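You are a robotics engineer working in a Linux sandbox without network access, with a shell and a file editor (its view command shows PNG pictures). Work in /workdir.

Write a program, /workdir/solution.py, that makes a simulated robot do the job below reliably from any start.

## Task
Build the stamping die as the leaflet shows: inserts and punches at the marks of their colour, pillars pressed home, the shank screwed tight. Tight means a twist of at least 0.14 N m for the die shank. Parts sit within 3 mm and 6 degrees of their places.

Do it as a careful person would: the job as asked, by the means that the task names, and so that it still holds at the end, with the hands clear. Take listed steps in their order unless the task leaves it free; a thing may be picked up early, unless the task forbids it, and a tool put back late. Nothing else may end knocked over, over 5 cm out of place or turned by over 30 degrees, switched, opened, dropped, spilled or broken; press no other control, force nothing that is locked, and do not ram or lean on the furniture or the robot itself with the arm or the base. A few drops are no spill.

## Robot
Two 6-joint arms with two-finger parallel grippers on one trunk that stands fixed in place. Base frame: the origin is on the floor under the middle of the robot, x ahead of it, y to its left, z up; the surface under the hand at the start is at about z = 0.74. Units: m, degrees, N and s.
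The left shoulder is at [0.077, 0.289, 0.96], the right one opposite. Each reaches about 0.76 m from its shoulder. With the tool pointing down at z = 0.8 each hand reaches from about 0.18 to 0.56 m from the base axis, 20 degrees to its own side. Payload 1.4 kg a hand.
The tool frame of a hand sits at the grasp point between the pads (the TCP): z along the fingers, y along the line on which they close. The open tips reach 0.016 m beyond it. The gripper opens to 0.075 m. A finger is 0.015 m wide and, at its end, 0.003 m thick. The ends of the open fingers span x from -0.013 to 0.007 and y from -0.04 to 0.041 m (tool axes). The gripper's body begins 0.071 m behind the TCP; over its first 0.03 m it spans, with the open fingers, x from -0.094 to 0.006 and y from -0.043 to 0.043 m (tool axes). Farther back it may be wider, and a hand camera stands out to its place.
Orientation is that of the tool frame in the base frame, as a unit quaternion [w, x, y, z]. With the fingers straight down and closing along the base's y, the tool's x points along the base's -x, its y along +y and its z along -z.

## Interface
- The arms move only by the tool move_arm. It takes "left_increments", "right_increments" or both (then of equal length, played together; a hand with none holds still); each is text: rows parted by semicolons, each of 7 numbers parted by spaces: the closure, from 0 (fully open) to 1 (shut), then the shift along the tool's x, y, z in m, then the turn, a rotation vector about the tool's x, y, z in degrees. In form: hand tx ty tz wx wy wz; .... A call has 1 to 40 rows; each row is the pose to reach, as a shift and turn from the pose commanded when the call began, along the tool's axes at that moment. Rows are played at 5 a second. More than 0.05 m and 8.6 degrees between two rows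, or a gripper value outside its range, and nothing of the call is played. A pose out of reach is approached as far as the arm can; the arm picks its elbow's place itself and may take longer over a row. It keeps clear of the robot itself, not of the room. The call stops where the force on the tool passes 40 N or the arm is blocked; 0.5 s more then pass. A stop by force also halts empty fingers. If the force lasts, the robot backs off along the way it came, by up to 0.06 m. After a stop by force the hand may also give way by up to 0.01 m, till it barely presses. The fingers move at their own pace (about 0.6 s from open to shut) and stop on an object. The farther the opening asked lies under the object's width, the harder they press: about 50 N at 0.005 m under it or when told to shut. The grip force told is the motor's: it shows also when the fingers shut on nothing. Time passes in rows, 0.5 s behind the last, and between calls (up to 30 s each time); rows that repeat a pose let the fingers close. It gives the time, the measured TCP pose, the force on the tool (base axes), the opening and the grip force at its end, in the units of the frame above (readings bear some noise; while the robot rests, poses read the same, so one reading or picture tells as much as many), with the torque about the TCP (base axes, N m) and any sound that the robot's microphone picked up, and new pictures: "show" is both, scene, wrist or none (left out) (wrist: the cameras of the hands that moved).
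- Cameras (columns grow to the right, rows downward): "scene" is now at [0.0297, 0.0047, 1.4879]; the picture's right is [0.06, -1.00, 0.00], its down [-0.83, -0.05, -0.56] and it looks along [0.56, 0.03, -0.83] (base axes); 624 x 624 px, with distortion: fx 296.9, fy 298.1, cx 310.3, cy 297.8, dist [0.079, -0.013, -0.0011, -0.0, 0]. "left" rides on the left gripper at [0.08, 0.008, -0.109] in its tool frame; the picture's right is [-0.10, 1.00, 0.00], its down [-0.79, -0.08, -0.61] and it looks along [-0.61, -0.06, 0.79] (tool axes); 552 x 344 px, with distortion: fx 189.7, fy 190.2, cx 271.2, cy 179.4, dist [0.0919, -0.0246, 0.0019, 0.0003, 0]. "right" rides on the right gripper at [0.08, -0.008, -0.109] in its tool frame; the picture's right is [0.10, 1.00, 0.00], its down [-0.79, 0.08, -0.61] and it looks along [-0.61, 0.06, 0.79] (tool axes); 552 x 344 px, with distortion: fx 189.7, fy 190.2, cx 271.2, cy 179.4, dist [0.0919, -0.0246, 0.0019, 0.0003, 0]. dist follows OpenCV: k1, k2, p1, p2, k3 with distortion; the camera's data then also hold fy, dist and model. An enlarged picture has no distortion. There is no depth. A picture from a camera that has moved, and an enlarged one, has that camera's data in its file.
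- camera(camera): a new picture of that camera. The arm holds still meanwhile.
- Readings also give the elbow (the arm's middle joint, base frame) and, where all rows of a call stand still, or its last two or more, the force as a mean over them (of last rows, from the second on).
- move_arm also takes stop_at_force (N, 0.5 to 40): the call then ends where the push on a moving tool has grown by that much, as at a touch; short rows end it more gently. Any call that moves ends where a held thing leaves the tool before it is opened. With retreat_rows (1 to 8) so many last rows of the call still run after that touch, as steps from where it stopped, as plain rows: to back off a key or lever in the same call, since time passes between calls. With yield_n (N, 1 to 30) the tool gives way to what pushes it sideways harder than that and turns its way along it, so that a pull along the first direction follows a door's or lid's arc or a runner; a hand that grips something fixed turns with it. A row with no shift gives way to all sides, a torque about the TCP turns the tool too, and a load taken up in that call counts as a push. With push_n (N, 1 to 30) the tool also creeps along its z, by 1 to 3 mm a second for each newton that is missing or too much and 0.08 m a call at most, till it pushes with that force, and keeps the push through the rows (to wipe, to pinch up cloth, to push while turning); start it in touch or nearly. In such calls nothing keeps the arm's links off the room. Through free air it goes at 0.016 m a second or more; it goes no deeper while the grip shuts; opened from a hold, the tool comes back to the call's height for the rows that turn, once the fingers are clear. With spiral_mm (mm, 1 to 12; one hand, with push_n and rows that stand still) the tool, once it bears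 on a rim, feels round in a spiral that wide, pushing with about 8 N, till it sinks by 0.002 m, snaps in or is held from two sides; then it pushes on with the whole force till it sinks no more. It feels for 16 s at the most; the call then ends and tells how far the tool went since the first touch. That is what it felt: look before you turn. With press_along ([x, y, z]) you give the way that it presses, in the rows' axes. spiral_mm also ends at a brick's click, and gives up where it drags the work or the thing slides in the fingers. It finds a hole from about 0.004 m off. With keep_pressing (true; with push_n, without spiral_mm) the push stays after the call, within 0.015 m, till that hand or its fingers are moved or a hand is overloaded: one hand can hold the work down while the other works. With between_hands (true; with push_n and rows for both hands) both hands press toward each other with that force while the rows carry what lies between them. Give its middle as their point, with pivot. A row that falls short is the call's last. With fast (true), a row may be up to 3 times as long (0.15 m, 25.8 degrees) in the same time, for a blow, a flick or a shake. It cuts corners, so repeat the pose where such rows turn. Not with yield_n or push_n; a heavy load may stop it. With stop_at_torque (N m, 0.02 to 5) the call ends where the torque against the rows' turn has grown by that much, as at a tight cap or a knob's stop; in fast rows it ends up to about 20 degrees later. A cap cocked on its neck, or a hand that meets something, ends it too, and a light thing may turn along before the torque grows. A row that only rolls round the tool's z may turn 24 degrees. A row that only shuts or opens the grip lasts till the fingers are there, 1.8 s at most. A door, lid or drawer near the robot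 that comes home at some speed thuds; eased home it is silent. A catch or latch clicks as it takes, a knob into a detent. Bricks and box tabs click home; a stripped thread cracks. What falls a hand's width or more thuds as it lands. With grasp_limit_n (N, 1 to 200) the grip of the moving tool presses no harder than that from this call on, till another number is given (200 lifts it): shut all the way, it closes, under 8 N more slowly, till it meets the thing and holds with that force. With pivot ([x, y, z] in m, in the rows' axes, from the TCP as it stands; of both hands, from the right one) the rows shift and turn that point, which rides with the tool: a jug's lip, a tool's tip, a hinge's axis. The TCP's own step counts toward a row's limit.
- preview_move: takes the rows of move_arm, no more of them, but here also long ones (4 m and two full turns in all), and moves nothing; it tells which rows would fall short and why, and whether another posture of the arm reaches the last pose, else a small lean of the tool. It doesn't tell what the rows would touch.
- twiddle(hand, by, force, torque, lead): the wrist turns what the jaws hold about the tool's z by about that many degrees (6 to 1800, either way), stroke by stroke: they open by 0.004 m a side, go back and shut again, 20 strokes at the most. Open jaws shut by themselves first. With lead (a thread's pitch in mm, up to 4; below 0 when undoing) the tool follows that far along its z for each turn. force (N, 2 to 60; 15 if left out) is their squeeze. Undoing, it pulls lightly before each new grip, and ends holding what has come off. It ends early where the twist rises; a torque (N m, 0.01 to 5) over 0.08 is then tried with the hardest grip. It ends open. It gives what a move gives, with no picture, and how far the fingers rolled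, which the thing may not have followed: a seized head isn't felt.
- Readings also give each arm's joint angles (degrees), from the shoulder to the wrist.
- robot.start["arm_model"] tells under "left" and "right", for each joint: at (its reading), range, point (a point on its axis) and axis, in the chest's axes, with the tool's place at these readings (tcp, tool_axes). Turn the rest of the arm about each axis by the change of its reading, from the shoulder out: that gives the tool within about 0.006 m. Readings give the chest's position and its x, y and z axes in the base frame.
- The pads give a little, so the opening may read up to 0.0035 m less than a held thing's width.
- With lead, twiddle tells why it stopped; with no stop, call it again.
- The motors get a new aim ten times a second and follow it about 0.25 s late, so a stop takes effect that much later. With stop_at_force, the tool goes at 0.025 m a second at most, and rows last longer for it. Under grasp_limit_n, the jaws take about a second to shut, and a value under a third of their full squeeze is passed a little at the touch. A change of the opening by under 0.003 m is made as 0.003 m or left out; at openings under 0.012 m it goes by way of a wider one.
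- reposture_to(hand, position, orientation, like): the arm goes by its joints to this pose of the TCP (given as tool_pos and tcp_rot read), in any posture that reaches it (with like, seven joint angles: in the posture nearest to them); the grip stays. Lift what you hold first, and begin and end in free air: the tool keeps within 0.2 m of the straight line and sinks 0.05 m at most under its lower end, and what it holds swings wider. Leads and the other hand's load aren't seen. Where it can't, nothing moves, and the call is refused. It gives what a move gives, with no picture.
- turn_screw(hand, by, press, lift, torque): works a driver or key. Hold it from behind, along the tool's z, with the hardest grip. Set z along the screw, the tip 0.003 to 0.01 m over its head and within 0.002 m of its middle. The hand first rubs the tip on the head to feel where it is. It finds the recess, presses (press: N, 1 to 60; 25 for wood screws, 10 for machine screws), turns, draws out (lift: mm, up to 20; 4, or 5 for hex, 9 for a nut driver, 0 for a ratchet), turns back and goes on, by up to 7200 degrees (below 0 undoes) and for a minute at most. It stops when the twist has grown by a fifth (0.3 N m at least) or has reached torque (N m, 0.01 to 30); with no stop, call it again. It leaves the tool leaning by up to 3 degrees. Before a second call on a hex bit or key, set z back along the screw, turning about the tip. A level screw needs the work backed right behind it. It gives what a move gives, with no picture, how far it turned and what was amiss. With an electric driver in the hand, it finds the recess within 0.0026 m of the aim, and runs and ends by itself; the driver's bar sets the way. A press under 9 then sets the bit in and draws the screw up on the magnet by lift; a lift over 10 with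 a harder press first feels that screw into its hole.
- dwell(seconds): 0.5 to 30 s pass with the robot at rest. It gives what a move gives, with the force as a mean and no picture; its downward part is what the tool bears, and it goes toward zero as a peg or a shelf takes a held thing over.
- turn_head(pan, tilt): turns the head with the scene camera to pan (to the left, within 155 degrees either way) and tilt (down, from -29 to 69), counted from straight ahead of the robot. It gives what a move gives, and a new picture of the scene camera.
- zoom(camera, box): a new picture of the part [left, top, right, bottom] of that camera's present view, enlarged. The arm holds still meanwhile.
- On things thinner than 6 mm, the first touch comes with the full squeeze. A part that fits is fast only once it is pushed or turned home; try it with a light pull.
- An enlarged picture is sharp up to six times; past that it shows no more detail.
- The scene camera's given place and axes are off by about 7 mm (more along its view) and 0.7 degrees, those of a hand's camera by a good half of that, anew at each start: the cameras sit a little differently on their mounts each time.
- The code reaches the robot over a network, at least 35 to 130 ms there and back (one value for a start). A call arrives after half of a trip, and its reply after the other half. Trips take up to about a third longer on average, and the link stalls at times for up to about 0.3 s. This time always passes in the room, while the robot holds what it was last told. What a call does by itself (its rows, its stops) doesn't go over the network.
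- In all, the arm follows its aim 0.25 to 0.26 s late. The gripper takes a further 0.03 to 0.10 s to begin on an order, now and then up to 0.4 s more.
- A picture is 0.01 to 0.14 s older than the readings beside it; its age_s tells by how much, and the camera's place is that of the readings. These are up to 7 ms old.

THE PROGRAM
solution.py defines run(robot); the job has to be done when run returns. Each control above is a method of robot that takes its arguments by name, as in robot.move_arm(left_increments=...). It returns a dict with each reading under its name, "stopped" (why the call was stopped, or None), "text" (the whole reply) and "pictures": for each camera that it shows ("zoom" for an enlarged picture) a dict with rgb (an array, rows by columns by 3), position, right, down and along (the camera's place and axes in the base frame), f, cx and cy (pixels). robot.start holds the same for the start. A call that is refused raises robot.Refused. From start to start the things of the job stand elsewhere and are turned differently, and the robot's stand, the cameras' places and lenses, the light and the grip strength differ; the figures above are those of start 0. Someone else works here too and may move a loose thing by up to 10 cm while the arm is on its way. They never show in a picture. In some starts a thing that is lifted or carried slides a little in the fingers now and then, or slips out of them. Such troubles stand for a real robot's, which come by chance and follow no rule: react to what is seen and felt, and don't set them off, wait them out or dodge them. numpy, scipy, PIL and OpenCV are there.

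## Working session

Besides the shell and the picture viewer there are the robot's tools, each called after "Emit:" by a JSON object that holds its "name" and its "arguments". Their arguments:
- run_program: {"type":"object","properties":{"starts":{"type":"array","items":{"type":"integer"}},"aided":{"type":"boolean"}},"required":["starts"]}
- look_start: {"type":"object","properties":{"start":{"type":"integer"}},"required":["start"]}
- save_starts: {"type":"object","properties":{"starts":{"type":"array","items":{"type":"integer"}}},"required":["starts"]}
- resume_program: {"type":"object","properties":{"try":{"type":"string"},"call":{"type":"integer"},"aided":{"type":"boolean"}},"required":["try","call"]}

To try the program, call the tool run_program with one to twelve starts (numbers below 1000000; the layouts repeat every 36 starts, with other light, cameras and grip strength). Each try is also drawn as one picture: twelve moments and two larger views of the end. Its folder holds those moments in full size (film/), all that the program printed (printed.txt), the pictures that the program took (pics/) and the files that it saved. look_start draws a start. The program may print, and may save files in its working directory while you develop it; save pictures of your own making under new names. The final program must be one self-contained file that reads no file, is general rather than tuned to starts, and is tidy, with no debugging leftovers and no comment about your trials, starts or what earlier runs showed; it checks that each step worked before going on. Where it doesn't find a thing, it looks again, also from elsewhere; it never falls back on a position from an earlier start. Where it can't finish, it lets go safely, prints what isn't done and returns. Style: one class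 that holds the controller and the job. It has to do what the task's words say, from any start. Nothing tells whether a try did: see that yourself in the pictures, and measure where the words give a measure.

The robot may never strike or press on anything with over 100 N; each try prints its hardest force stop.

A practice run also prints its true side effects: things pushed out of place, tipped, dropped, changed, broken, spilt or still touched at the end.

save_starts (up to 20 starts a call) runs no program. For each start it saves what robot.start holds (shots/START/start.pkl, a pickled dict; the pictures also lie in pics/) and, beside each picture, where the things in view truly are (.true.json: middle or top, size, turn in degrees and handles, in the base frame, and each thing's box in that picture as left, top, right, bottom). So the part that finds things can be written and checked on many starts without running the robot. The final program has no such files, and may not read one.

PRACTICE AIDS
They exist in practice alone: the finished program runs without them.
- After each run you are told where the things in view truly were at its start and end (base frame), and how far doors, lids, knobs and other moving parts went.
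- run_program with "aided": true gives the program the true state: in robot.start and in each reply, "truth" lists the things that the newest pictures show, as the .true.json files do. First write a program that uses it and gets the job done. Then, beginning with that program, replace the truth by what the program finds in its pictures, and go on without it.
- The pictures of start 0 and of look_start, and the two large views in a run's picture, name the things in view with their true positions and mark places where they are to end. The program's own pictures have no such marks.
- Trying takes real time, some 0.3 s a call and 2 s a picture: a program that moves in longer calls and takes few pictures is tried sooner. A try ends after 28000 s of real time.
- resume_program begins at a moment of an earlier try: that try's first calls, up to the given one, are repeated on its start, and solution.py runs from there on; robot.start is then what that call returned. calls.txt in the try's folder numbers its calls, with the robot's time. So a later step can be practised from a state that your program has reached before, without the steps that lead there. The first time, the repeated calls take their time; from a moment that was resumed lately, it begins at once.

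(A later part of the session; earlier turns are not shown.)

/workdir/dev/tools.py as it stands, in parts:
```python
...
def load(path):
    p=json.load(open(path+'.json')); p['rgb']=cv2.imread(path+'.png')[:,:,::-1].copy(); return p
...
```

View /workdir/out/r.png

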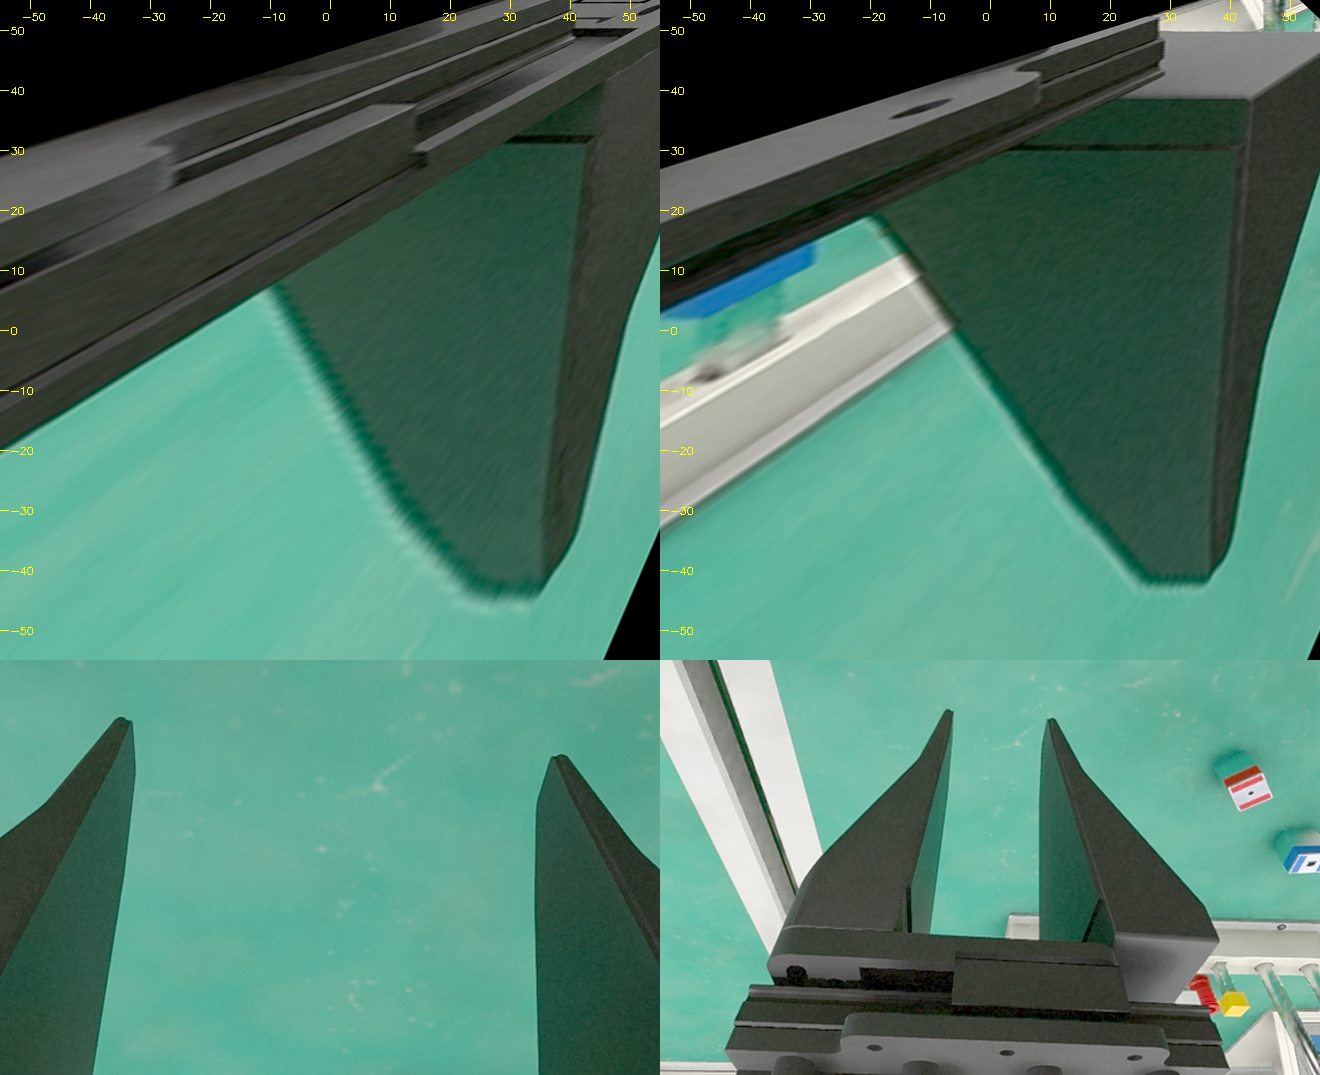

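```bash
cd /workdir; ls; ls dev; wc -l dev/*.py; cat solution.py
```

```text
dev
lay.py
out
pics
runs
shots
solution.py
start0
__pycache__
c1.py
c2.py
cal0.py
ex.py
f1.py
g1.py
k1.py
kin.py
m1.py
m2.py
m3.py
mont.py
reach.py
s1.py
tools.py
   37 dev/c1.py
   32 dev/c2.py
   19 dev/cal0.py
   30 dev/ex.py
    9 dev/f1.py
   11 dev/g1.py
   16 dev/k1.py
   33 dev/kin.py
    7 dev/m1.py
   33 dev/m2.py
   14 dev/m3.py
   11 dev/mont.py
   27 dev/reach.py
    8 dev/s1.py
   72 dev/tools.py
  359 total
import sys; sys.path.insert(0,'/workdir/dev')
from ex import *
def run(robot):
    e=Ex(robot); t0=time.time()
    park={'left':[0.15,0.55,1.0],'right':[0.15,-0.55,1.0]}
    for h in park: e.rep(h,e.T(park[h],0))
    e.rec('head',robot.turn_head(pan=0,tilt=55))
    for u in(30,215,400): e.zoom('scene',[u,215,u+210,425])
    for h in park: e.zoom(h,[200,140,344,230])
    rng=np.random.default_rng(0)
    for h,sd in(('right',-1),):
        A=Arm(robot.start['arm_model'][h]); T=e.T([.33,0,.9],45,10); e.rep(h,T); q0=ik(T,sd); qc=q0.copy()
        for i in range(40):
            qn=q0+rng.normal(0,.6,6) if i%2 else qc+rng.normal(0,.3,6)
            mode=0 if i<20 else 1
            if mode==0: Q=[qn,qn]
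            else: Q=[qn+np.array([.4,1,1,.8,.8,.8])*a for a in(1,-.75,.55,-.35,.2,0)]
            rows=[]
            for q in Q:
                D=inv(T)@A.fk(q); rows.append(np.r_[0,D[:3,3],Ro.from_matrix(D[:3,:3]).as_rotvec(degrees=True)])
            e.rec('mv',robot.move_arm(**{h+'_increments':';'.join(' '.join(f'{x:.6f}' for x in row) for row in rows)}))
            T=A.fk(qn); qc=qn; e.log[-1].update(qc=qc,mode=mode,h=h)
    e.save(); print(time.time()-t0)
```

```bash
cd /workdir/dev; cat tools.py kin.py reach.py ex.py cal0.py
```

```text
import numpy as np, cv2, json
from scipy.spatial.transform import Rotation as Ro
from scipy.optimize import least_squares
def load(path):
    p=json.load(open(path+'.json')); p['rgb']=cv2.imread(path+'.png')[:,:,::-1].copy(); return p
def camT(p):
    T=np.eye(4); M=np.array([p['right'],p['down'],p['along']]).T
    u,s,v=np.linalg.svd(M); T[:3,:3]=u@v; T[:3,3]=p['position']; return T
def pose(x,y,z,yaw=0):
    T=np.eye(4); T[:3,:3]=Ro.from_euler('z',yaw,degrees=True).as_matrix(); T[:3,3]=x,y,z; return T
def ex(v):
    T=np.eye(4); T[:3,:3]=Ro.from_rotvec(v[3:]).as_matrix(); T[:3,3]=v[:3]; return T
inv=np.linalg.inv
def ap(T,P): return np.asarray(P)@T[:3,:3].T+T[:3,3]
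def proj(p,P):
    x=P[...,0]/P[...,2]; y=P[...,1]/P[...,2]
    if 'dist' in p:
        k1,k2,p1,p2,k3=p['dist']; r=x*x+y*y; g=1+k1*r+k2*r*r+k3*r**3
        x,y=x*g+2*p1*x*y+p2*(r+2*x*x), y*g+p1*(r+2*y*y)+2*p2*x*y
    return np.stack([p['f']*x+p['cx'],p.get('fy',p['f'])*y+p['cy']],-1)
def rect(p,Tco,w,h,z,res=5):
    xs=(np.arange(int(w*res))+.5)/res-w/2; ys=h/2-(np.arange(int(h*res))+.5)/res
    X,Y=np.meshgrid(xs,ys); P=np.stack([X,Y,X*0+z],-1)/1000
    uv=proj(p,ap(Tco,P)).astype(np.float32)
    return cv2.remap(p['rgb'],uv[...,0],uv[...,1],cv2.INTER_CUBIC)
def save(name,im): cv2.imwrite('/workdir/out/'+name+'.png',np.ascontiguousarray(im[:,:,::-1]))
def grid(im,w,h,res,step=10):
    im=im.copy()
    for x in range(-int(w/2//step)*step,int(w/2)+1,step):
        u=int((x+w/2)*res); cv2.line(im,(u,0),(u,8),(255,255,0),1); cv2.putText(im,str(x),(u-8,20),0,.35,(255,255,0))
    for y in range(-int(h/2//step)*step,int(h/2)+1,step):
        v=int((h/2-y)*res); cv2.line(im,(0,v),(8,v),(255,255,0),1); cv2.putText(im,str(y),(10,v+4),0,.35,(255,255,0))
    return im
def seg(a,b,n):
    a,b=np.array(a,float),np.array(b,float); t=(np.arange(n)+.5)/n
    return a+np.outer(t,b-a), np.tile((b-a)/np.linalg.norm(b-a),(n,1))
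def rectangle(w,h,z,c=(0,0),r=0,step=2):
    x,y=w/2,h/2; L=[]
    for s in(1,-1):
        L.append(seg((c[0]-x+r,c[1]+s*y,z),(c[0]+x-r,c[1]+s*y,z),max(2,int(w/step+.37))))
        L.append(seg((c[0]+s*x,c[1]-y+r,z),(c[0]+s*x,c[1]+y-r,z),max(2,int(h/step+.37))))
    return np.vstack([l[0] for l in L]),np.vstack([l[1] for l in L])
def circle(r,z,c=(0,0),n=24):
    a=np.arange(n)*2*np.pi/n
    return np.c_[c[0]+r*np.cos(a),c[1]+r*np.sin(a),a*0+z],np.c_[-np.sin(a),np.cos(a),a*0]
def cat(L): return np.vstack([l[0] for l in L]),np.vstack([l[1] for l in L])
def search(p,T,P,D,R):
    im=cv2.GaussianBlur(p['rgb'].astype(np.float32),(0,0),.8)
    uv=proj(p,ap(T,P/1000)); t=proj(p,ap(T,(P+.1*D)/1000))-uv; t/=np.linalg.norm(t,axis=1)[:,None]; n=np.c_[-t[:,1],t[:,0]]
    s=np.arange(-R-1,R+1.01,.25)
    pr=0
    for k in(-1,0,1):
        g=(uv[:,None]+s[None,:,None]*n[:,None]+k*t[:,None]).astype(np.float32)
        pr=pr+cv2.remap(im,g[...,0],g[...,1],cv2.INTER_CUBIC)/3
    g=np.linalg.norm(pr[:,8:]-pr[:,:-8],axis=2); k=g.argmax(1)
    return uv+s[4:-4][k][:,None]*n,n,g.max(1)
def fit(p,T,model,par=(),Rs=(25,12,6,3,2),verbose=True,fixed=False):
    par=np.array(par,float)
    for R in Rs:
        P,D=model(par); q,n,g=search(p,T,P,D,R); ok=g>12
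        def f(v):
            P,_=model(v[6:]); return np.r_[(((proj(p,ap(T@ex(v[:6]/1000),P/1000))-q)*n).sum(1))[ok],v[:6]*(100 if fixed else 1e-3)]
        s=least_squares(f,np.r_[np.zeros(6),par],loss='cauchy',f_scale=R/5); T=T@ex(s.x[:6]/1000); par=s.x[6:]
    if verbose: print('mad',np.median(abs(s.fun)).round(2),'par',par.round(2))
    return T,par

def rectn(w,h,z,c=(0,0),r=0,n=10):
    x,y=w/2,h/2; L=[]
    for s in(1,-1):
        L.append(seg((c[0]-x+r,c[1]+s*y,z),(c[0]+x-r,c[1]+s*y,z),n))
        L.append(seg((c[0]+s*x,c[1]-y+r,z),(c[0]+s*x,c[1]+y-r,z),n))
    return cat(L)
import numpy as np
from scipy.spatial.transform import Rotation as Ro
IDX=[0,1,3,4,5,6]
def rodr(a,t):
    K=np.array([[0,-a[2],a[1]],[a[2],0,-a[0]],[-a[1],a[0],0]])
    return np.eye(3)+np.sin(t)*K+(1-np.cos(t))*K@K
class Arm:
    def __init__(s,m,chest=(0,0,.96)):
        s.at=np.array(m['at'])[IDX]; s.pt=np.array(m['point'])[IDX]+chest; a=np.array(m['axis'])[IDX]; s.ax=a/np.linalg.norm(a,axis=1)[:,None]
        s.rng=np.array(m['range'])[IDX]
        s.T0=np.eye(4); u,_,v=np.linalg.svd(np.array(m['tool_axes']).T); s.T0[:3,:3]=u@v; s.T0[:3,3]=np.array(m['tcp'])+chest
    def chain(s,q):
        T=np.eye(4); pts=[];axs=[]
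        for i in range(6):
            pts.append(T[:3,:3]@s.pt[i]+T[:3,3]); axs.append(T[:3,:3]@s.ax[i])
            E=np.eye(4); E[:3,:3]=rodr(s.ax[i],np.radians(q[i]-s.at[i])); E[:3,3]=s.pt[i]-E[:3,:3]@s.pt[i]; T=T@E
        return T@s.T0,np.array(pts),np.array(axs)
    def fk(s,q): return s.chain(q)[0]
    def ik(s,T,q=None):
        q=np.array(s.at if q is None else q,float)
        for it in range(60):
            F,p,a=s.chain(q); e=np.r_[T[:3,3]-F[:3,3],.2*Ro.from_matrix(T[:3,:3]@F[:3,:3].T).as_rotvec()]
            if np.linalg.norm(e)<1e-5: return q
            J=np.c_[np.cross(a,F[:3,3]-p),.2*a].T
            d=np.degrees(np.linalg.solve(J.T@J+1e-5*np.eye(6),J.T@e)); d*=min(1,25/abs(d).max())
            q=np.clip(q+d,s.rng[:,0],s.rng[:,1])
        return None
def down(yaw,tilt=0):
    return Ro.from_euler('z',yaw,degrees=True).as_matrix()@Ro.from_euler('y',-tilt,degrees=True).as_matrix()@np.diag([-1,1,-1.])
def quat(R):
    q=Ro.from_matrix(R).as_quat(); return [q[3],q[0],q[1],q[2]]
def read(r,h):
    T=np.eye(4); q=r[h+'_tcp_rot']; T[:3,:3]=Ro.from_quat([q[1],q[2],q[3],q[0]]).as_matrix(); T[:3,3]=r[h+'_tool_pos']; return T
from kin import *
LO=np.array([-148,-88,2,-88,2,-118.]); HI=np.array([173,118,175,88,178,118.])
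def ik(T,side):
    x,z,p=T[...,:3,0],T[...,:3,2],T[...,:3,3]
    W=p-.1663*z-.044*x-[.06,.3*side,.96]
    az=np.arctan2(W[...,1],W[...,0]); e=np.stack([np.cos(az),np.sin(az),az*0],-1); n=np.stack([-np.sin(az),np.cos(az),az*0],-1)
    zr,zn=(z*e).sum(-1),(z*n).sum(-1); pitch=np.arctan2(zr,-z[...,2])
    r=np.hypot(W[...,0],W[...,1])-.02-.074*np.sin(pitch); h=W[...,2]+.074*np.cos(pitch)
    L1,L2,b=.264,np.hypot(.245,.06),np.arctan2(.06,.245); d=np.hypot(r,h)
    with np.errstate(invalid='ignore'):
        q2=np.arctan2(r,h)-np.arccos((L1*L1+d*d-L2*L2)/(2*L1*d)); q3=np.arccos((d*d-L1*L1-L2*L2)/(2*L1*L2))+b
    q4=np.pi-pitch-q2-q3; q5=np.arccos(-side*zn)
    f=e*np.cos(pitch)[...,None]+np.array([0,0,1])*np.sin(pitch)[...,None]
    q6=np.arctan2((np.cross(-f,x)*z).sum(-1),-(f*x).sum(-1))
    return np.degrees(np.stack([-side*az,q2,q3,q4,q5,-side*q6],-1))
if __name__=='__main__':
    import pickle; np.set_printoptions(precision=1,suppress=True,linewidth=200)
    d=pickle.load(open('/workdir/shots/0/start.pkl','rb'))
    for h,s in(('left',1),('right',-1)):
        A=Arm(d['arm_model'][h]); print(ik(A.fk([20,30,80,50,70,40]),s))
    def reach(R,z):
        T=np.tile(np.eye(4),(700,1,1)); T[:,:3,:3]=R; r=np.arange(700)*.001+.1; T[:,0,3]=.06+r; T[:,1,3]=.3; T[:,2,3]=z
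        q=ik(T,1); ok=((q>LO+3)&(q<HI-3)).all(1)&(q[:,2]>30); return r[ok].max() if ok.any() else 0
    for z in(.755,.80,.85,.90,.93):
        print('z',z,'yaw:',*[f'{y:4d}' for y in range(0,181,15)])
        for t in(-45,-30,-15,0,10,20,30,40,50,55):
            print(f'   tilt {t:3d}',*[f'{reach(down(y,t),z)*1000:4.0f}' for y in range(0,181,15)])
import numpy as np, pickle, time
from kin import *; from tools import *; from reach import ik
class Ex:
    def __init__(s,robot):
        s.r=robot; s.log=[]; s.last=robot.start; s.n=0; s.rec('start',robot.start); s.n=0
    def rec(s,tag,r):
        s.n+=1
        d={k:v for k,v in r.items() if k not in('pictures','truth','text')}; d['tag']=tag; d['n']=s.n
        d['pictures']={c:{k:v for k,v in p.items() if k!='rgb'} for c,p in r.get('pictures',{}).items()}
        if 'left_tool_pos' in r: s.last=r
        s.log.append(d); return r
    def T(s,p,yaw,tilt=0):
        T=np.eye(4); T[:3,:3]=down(yaw,tilt); T[:3,3]=p; return T
    def rep(s,h,T):
        q=ik(T,1 if h=='left' else -1)
        return s.rec('rep',s.r.reposture_to(hand=h,position=T[:3,3].tolist(),orientation=quat(T[:3,:3]),like=np.insert(q,2,0).tolist()))
    def go(s,h,T,c,n=None,**k):
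        D=inv(read(s.last,h))@T; v=np.r_[D[:3,3],Ro.from_matrix(D[:3,:3]).as_rotvec(degrees=True)]
        n=n or int(max(np.linalg.norm(v[:3])/.02,np.linalg.norm(v[3:])/5))+1
        return s.rows(h,[np.r_[c,v*(i+1)/n] for i in range(n)],**k)
    def rows(s,h,rows,**k):
        r=s.rec('move',s.r.move_arm(**{h+'_increments':';'.join(' '.join(f'{x:.5f}' for x in row) for row in rows)},**k))
        print(s.n,r['time_s'],r[h+'_tool_pos'],r[h+'_tcp_rot'],r[h+'_contact_force'],r[h+'_torque'],r[h+'_opening'],r[h+'_gripper_force'],r['stopped'])
        return r
    def zoom(s,cam,box): return s.rec('zoom',s.r.zoom(camera=cam,box=[int(b) for b in box]))['pictures']['zoom']
    def zoomat(s,cam,P,w):
        p=s.rec('cam',s.r.camera(camera=cam))['pictures'][cam]; u,v=proj(p,ap(inv(camT(p)),np.array(P))); H,W=p['rgb'].shape[:2]; h=w*H/W
        u=np.clip(u,w/2,W-w/2); v=np.clip(v,h/2,H-h/2)
        z=s.zoom(cam,[u-w/2,v-h/2,u+w/2,v+h/2]); print('zoom',s.n,P); return z
    def save(s): pickle.dump(s.log,open('log.pkl','wb'))
from tools import *; from kin import *; from reach import ik; import pickle
st=pickle.load(open('/workdir/runs/005_start0/log.pkl','rb'))[0]; out=pickle.load(open('/workdir/out/005_start0.pkl','rb'))
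ARM={h:Arm(st['arm_model'][h]) for h in('left','right')}
def model(h,q,Cr,x):
    A=ARM[h]; F=A.fk(q); return A.fk(q+x[:6])@ex(np.r_[x[6:9]/1000,np.radians(x[9:12])])@inv(F)@Cr
def f(x):
    r=[]; B=pose(.366+x[24]/1000,.093+x[25]/1000,x[27]/1000,x[26])@pose(-.366,-.093,0)
    for h,l,C,g in out:
        if g<.4: continue
        q=np.array(l[h+'_joint angles'])[IDX]; E=inv(model(h,q,camT(l['pictures'][h]),x[:12] if h=='left' else x[12:24]))@B@C
        r+=list(ap(E,[0,0,.2])*1000-[0,0,200])+list(4*Ro.from_matrix(E[:3,:3]).as_rotvec(degrees=True))
    return np.r_[r,x[:24]*.1,x[24:]*2]
try: X=np.load('/workdir/out/cal0.npy')
except Exception:
    X=least_squares(f,np.zeros(28),loss='soft_l1',f_scale=.7).x; np.save('/workdir/out/cal0.npy',X); print(X.round(2))
MN={h:inv(read(st,h))@camT(st['pictures'][h]) for h in ARM}
def truecam(h,p):
    Cr=camT(p); q=ik(Cr@inv(MN[h]),1 if h=='left' else -1)
    return model(h,q,Cr,X[:12] if h=='left' else X[12:24])
```

```bash
cd /workdir; ls runs; ls start0/pics; cat dev/c1.py dev/c2.py dev/mont.py; ls shots/0 shots/0/pics; python3 -c "
import json;d=json.load(open('shots/0/pics/000_scene.true.json'));print(json.dumps(d)[:2500])"
```

```text
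002_start1
003_start0
004_start0
005_start0
005_start3
006_start0
007_start0
008_start0
008_start1
008_start2
008_start3
008_start4
008_start5
008_start6
008_start7
008_start8
000_left.json
000_left.png
000_right.json
000_right.png
000_scene.json
000_scene.png
from tools import *; from kin import *; import pickle,glob,sys
np.set_printoptions(precision=3,suppress=True,linewidth=170)
def shoe(v):
    L=[rectangle(195.4,91.4,24,r=4,step=4)]
    for x in(-39,-13,13,39): L+= [rectangle(22.8,26.8,24,(x,0),2,4),rectangle(16,9,24,(x,-37),1,3)]
    for s in(-1,1): L+=[rectangle(102,12,24,(0,22.2*s),2,4),circle(7.7,24,(66*s,0))]
    return cat(L)
def coarse(p,T,P,D,R):
    im=cv2.GaussianBlur(p['rgb'].astype(np.float32),(0,0),1.2)
    gx=cv2.Sobel(im,cv2.CV_32F,1,0)/8; gy=cv2.Sobel(im,cv2.CV_32F,0,1)/8
    maps=[np.pad(np.minimum(np.linalg.norm(gx*np.cos(a)+gy*np.sin(a),axis=2),20)-.7*np.minimum(np.linalg.norm(-gx*np.sin(a)+gy*np.cos(a),axis=2),20),R+1) for a in np.arange(8)*np.pi/8]
    best=None
    for yaw in(-6,-3,0,3,6):
      for sc in(.94,1,1.06):
        T1=T@pose(0,0,0,yaw); T1[:3,3]*=sc
        uv=proj(p,ap(T1,P/1000)); t=proj(p,ap(T1,(P+.1*D)/1000))-uv; b=np.round((np.arctan2(t[:,1],t[:,0])+np.pi/2)/(np.pi/8)).astype(int)%8
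        S=0; h,w=im.shape[:2]
        for (u,v),k in zip(np.round(uv).astype(int),b):
            if 0<=u<w and 0<=v<h: S=S+maps[k][v+1:v+2*R+2,u+1:u+2*R+2]
        j,i=np.unravel_index(S.argmax(),S.shape)
        if best is None or S.max()>best[0]: best=(S.max(),T1,i-R,j-R)
    _,T1,du,dv=best; c=ap(T1,P.mean(0)/1000); uv=proj(p,c)
    s=least_squares(lambda r:proj(p,Ro.from_rotvec([r[0],r[1],0]).apply(c))-uv-[du,dv],[0,0])
    return ex(np.r_[0,0,0,s.x,0])@T1
for run,W in(('005_start0',pose(.366,.093,.74,-148)),('005_start3',pose(.454,-.01,.74,-83))):
    log=pickle.load(open(f'/workdir/runs/{run}/log.pkl','rb')); files=sorted(glob.glob(f'/workdir/runs/{run}/pics/*.json'))[3:]
    pics=[r for r in log if r['tag'].startswith('pic')]; out=[]; ims=[]
    for r,f in zip(pics,files):
        h=r['tag'][4:]; p=load(f[:-5]); T0=inv(camT(p))@W; P,D=shoe(0)
        T=coarse(p,T0,P,D,35)
        uv=proj(p,ap(T,P/1000)); dark=cv2.dilate((p['rgb'].max(2)<55).astype(np.uint8),np.ones((1,1)))
        T,_=fit(p,T,shoe,Rs=(3,2,1.5,1.2,1),verbose=False)
        q,n,g=search(p,T,P,D,2); e=abs(((q-proj(p,ap(T,P/1000)))*n).sum(1)); good=((e<.5)&(g>15)).mean()
        C=W@inv(T); E=inv(camT(p))@C
        print(h,np.array(r[h+'_joint angles'])[IDX],round(good,2),(C[:3,3]-p['position'])*1000,Ro.from_matrix(C[:3,:3]@camT(p)[:3,:3].T).as_rotvec(degrees=True))
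        out.append((h,r,C,good))
    pickle.dump(out,open(f'/workdir/out/{run}.pkl','wb'))
from tools import *; from kin import *; import pickle
np.set_printoptions(precision=2,suppress=True,linewidth=190)
def torq(A,q):
    F,p,a=A.chain(q); g=np.array([0,0,-9.81])
    masses=[(1,1.4,(p[1]+p[2])/2),(2,1.0,(p[2]+p[3])/2),(3,.45,(p[3]+p[4])/2),(4,.35,p[4]),(5,.7,ap(F,[-.04,0,-.09]))]
    return np.array([sum(a[j]@np.cross(c-p[j],m*g) for k,m,c in masses if k>=j) for j in range(6)])
for run in('005_start0','005_start3'):
  out=pickle.load(open(f'/workdir/out/{run}.pkl','rb')); st=pickle.load(open(f'/workdir/runs/{run}/log.pkl','rb'))[0]
  for h in('left','right'):
    A=Arm(st['arm_model'][h]); D=[]; prev=None
    for hh,r,C,good in out:
        if hh!=h: continue
        q=np.array(r[h+'_joint angles'])[IDX]; sg=np.sign(q-prev) if prev is not None else np.zeros(6); prev=q
        if good<.4: continue
        Cr=camT(r['pictures'][h]); F,p,a=A.chain(q); tcp=F[:3,3]
        E=C@inv(Cr); e=np.r_[(ap(E,tcp)-tcp)*1000,Ro.from_matrix(E[:3,:3]).as_rotvec(degrees=True)]
        J=np.c_[np.cross(a,tcp-p)*1000*np.pi/180,a].T
        B=np.zeros((6,6)); B[:3,:3]=np.eye(3); B[3:,3:]=np.eye(3); B[:3,3:]=np.cross(np.eye(3),tcp-[.4,0,.76]).T*1000*np.pi/180
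        M=np.zeros((6,6)); M[:3,:3]=F[:3,:3]; M[3:,3:]=F[:3,:3]; M[:3,3:]=np.cross(F[:3,:3].T,tcp-Cr[:3,3]).T*1000*np.pi/180
        t=torq(A,q); D.append((e,J,B,M,t,sg,q,r['qcmd']))
    W=np.array([1,1,1,4,4,4.])
    print(run,h,len(D),'raw rms',np.sqrt(np.mean([d[0]**2 for d in D],0)))
    print('  q-qcmd mean',np.mean([d[6]-d[7] for d in D],0),'sd',np.std([d[6]-d[7] for d in D],0),'tau',np.mean([d[4] for d in D],0),np.std([d[4] for d in D],0))
    for name,f,pr in(('off',lambda d:np.c_[d[1],d[2],d[3]],[2]*6+[.5]*6+[4,4,4,.4,.4,.4]),
        ('+grav',lambda d:np.c_[d[1],d[2],d[3],d[1]*d[4]],[2]*6+[.5]*6+[4,4,4,.4,.4,.4]+[1]*6),
        ('+dir',lambda d:np.c_[d[1],d[2],d[3],d[1]*d[4],d[1]*d[5]],[2]*6+[.5]*6+[4,4,4,.4,.4,.4]+[1]*12),
        ('+gsign',lambda d:np.c_[d[1],d[2],d[3],d[1]*d[4],d[1]*d[5],d[1]*np.tanh(d[4]/.05)],[2]*6+[.5]*6+[4,4,4,.4,.4,.4]+[1]*18),
        ):
        X=np.vstack([f(d)*W[:,None] for d in D]); y=np.concatenate([d[0]*W for d in D]); P=np.diag(.5/np.array(pr))
        x=least_squares(lambda x:np.r_[X@x-y,P@x],np.zeros(X.shape[1]),loss='soft_l1',f_scale=.7).x
        res=(y-X@x).reshape(-1,6)/W
        print('  ',name,np.median(abs(res),0)*1.48,'|',*[x[i:i+6] for i in range(0,len(x),6) if i!=6])
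import sys,cv2,numpy as np,glob
def mont(files,cols,out,scale=1):
    ims=[cv2.imread(f) for f in files]; h=max(i.shape[0] for i in ims); w=max(i.shape[1] for i in ims)
    M=np.zeros((h*((len(ims)+cols-1)//cols),w*cols,3),np.uint8)
    for k,(i,f) in enumerate(zip(ims,files)):
        cv2.putText(i,f.split('/')[-1][:-4],(4,16),0,.5,(0,255,255),1); M[k//cols*h:k//cols*h+i.shape[0],k%cols*w:k%cols*w+i.shape[1]]=i
    if scale!=1: M=cv2.resize(M,None,fx=scale,fy=scale,interpolation=cv2.INTER_AREA)
    cv2.imwrite(out,M)
if __name__=='__main__':
    run=sys.argv[1]; cols=int(sys.argv[2]); files=[f for n in sys.argv[3:] for f in sorted(glob.glob(f'/workdir/runs/{run}*/pics/{n.zfill(3) if n.isdigit() else n}*.png'))]
    mont(files,cols,'/workdir/out/m.png')
shots/0:
pics
start.pkl

shots/0/pics:
000_left.json
000_left.png
000_left.true.json
000_right.json
000_right.png
000_right.true.json
000_scene.json
000_scene.png
000_scene.true.json
{"time_s": 0.0, "things": [{"name": "die shoe", "centre": [0.366, 0.093, 0.752], "size": [0.196, 0.092, 0.024], "yaw": -148.0, "tilt": 0, "foot_top_z": [0.74, 0.764], "box": [255, 308, 318, 386]}, {"name": "strip guide", "centre": [0.702, 0.436, 0.754], "size": [0.1, 0.01, 0.028], "yaw": 39.0, "tilt": 0, "foot_top_z": [0.74, 0.768]}, {"name": "die spring", "centre": [0.634, -0.172, 0.756], "size": [0.026, 0.026, 0.032], "yaw": -119.0, "tilt": 0, "foot_top_z": [0.74, 0.772], "box": [375, 263, 385, 277]}, {"name": "bronze bush", "centre": [0.427, -0.047, 0.751], "size": [0.028, 0.028, 0.022], "yaw": 161.0, "tilt": 0, "foot_top_z": [0.74, 0.762], "box": [333, 322, 343, 333]}, {"name": "strip guide", "centre": [0.591, 0.126, 0.754], "size": [0.1, 0.01, 0.028], "yaw": 46.0, "tilt": 0, "foot_top_z": [0.74, 0.768]}, {"name": "die spring", "centre":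 [0.408, -0.101, 0.756], "size": [0.026, 0.026, 0.032], "yaw": 20.0, "tilt": 0, "foot_top_z": [0.74, 0.772], "box": [353, 327, 364, 340]}, {"name": "bronze bush", "centre": [0.653, -0.251, 0.751], "size": [0.028, 0.028, 0.022], "yaw": -141.0, "tilt": 0, "foot_top_z": [0.74, 0.762], "box": [399, 263, 409, 273]}, {"name": "pilot insert", "centre": [0.343, -0.253, 0.752], "size": [0.021, 0.025, 0.025], "yaw": 129.0, "tilt": 0, "foot_top_z": [0.74, 0.765], "box": [412, 353, 428, 369]}, {"name": "pilot punch", "centre": [0.54, -0.282, 0.778], "size": [0.015, 0.019, 0.067], "yaw": -90.0, "tilt": 0, "foot_top_z": [0.745, 0.812], "box": [421, 283, 431, 295]}, {"name": "slot insert", "centre": [0.582, -0.015, 0.752], "size": [0.021, 0.025, 0.025], "yaw": 54.0, "tilt": 0, "foot_top_z": [0.74, 0.765], "box": [324, 275, 334, 288]}, {"name": "slot punch", "centre": [0.54, -0.199, 0.779], "size": [0.015, 0.019, 0.067], "yaw": -90.0, "tilt": 1, "foot_top_z": [0.745, 0.812], "box": [390, 281, 399, 294]}, {"name": "form insert", "centre": [0.407, -0.179, 0.752], "size": [0.021, 0.025, 0.025], "yaw": 7.0, "tilt": 0, "foot_top_z": [0.74, 0.765], "box": [382, 331, 395, 342]}, {"name": "form punch", "centre": [0.54, -0.324, 0.778], "size": [0.015, 0.019, 0.067], "yaw": -90.0, "tilt": 0, "foot_top_z": [0.745, 0.812], "box": [435, 283, 446, 296]}, {"name": "parting insert", "centre": [0.352, -0.135, 0.752], "size": [0.021, 0.025, 0.025], "yaw": -119.0, "tilt": 0, "foot_top_z": [0.74, 0.765], "box": [366, 347, 379, 362]}, {"name": "parting punch", "centre": [0.54, -0.24, 0.778], "size": [0.015, 0.019, 0.067], "yaw": -90.0, "tilt": 0, "foot_top
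```

View /workdir/start0/pics/000_scene.png

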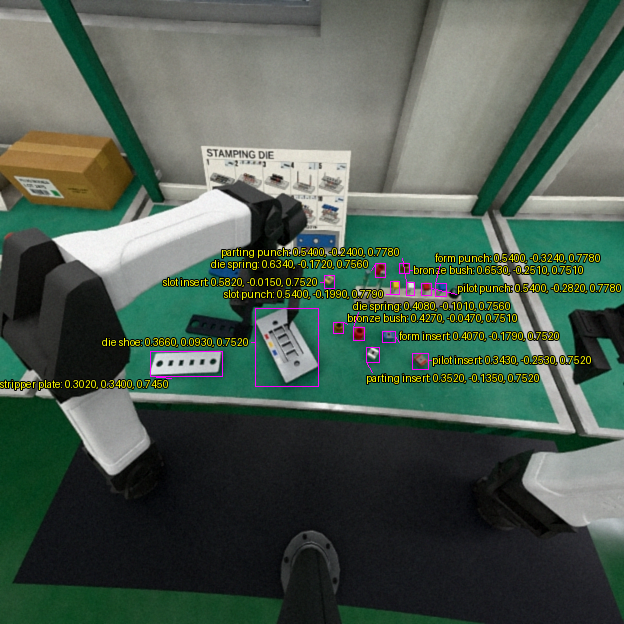

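```bash
cd /workdir; ls runs/008_start0/pics | head -30; python3 dev/mont.py 008_start0 3 001 002 003; cp out/m.png out/m1.png; python3 dev/mont.py 006_start0 3 025 030 034 038 043 047 051 056 060 066 070 074 079 083 087; cp out/m.png out/m2.png
```

```text
000_left.json
000_left.png
000_right.json
000_right.png
000_scene.json
000_scene.png
003_scene.json
003_scene.png
004_zoom.json
004_zoom.png
005_zoom.json
005_zoom.png
006_zoom.json
006_zoom.png
007_zoom.json
007_zoom.png
008_zoom.json
008_zoom.png
```

```bash
cd /workdir; python3 dev/mont.py 008_start0 3 004 005 006; cp out/m.png out/m1.png
```

```text
(no output)
```

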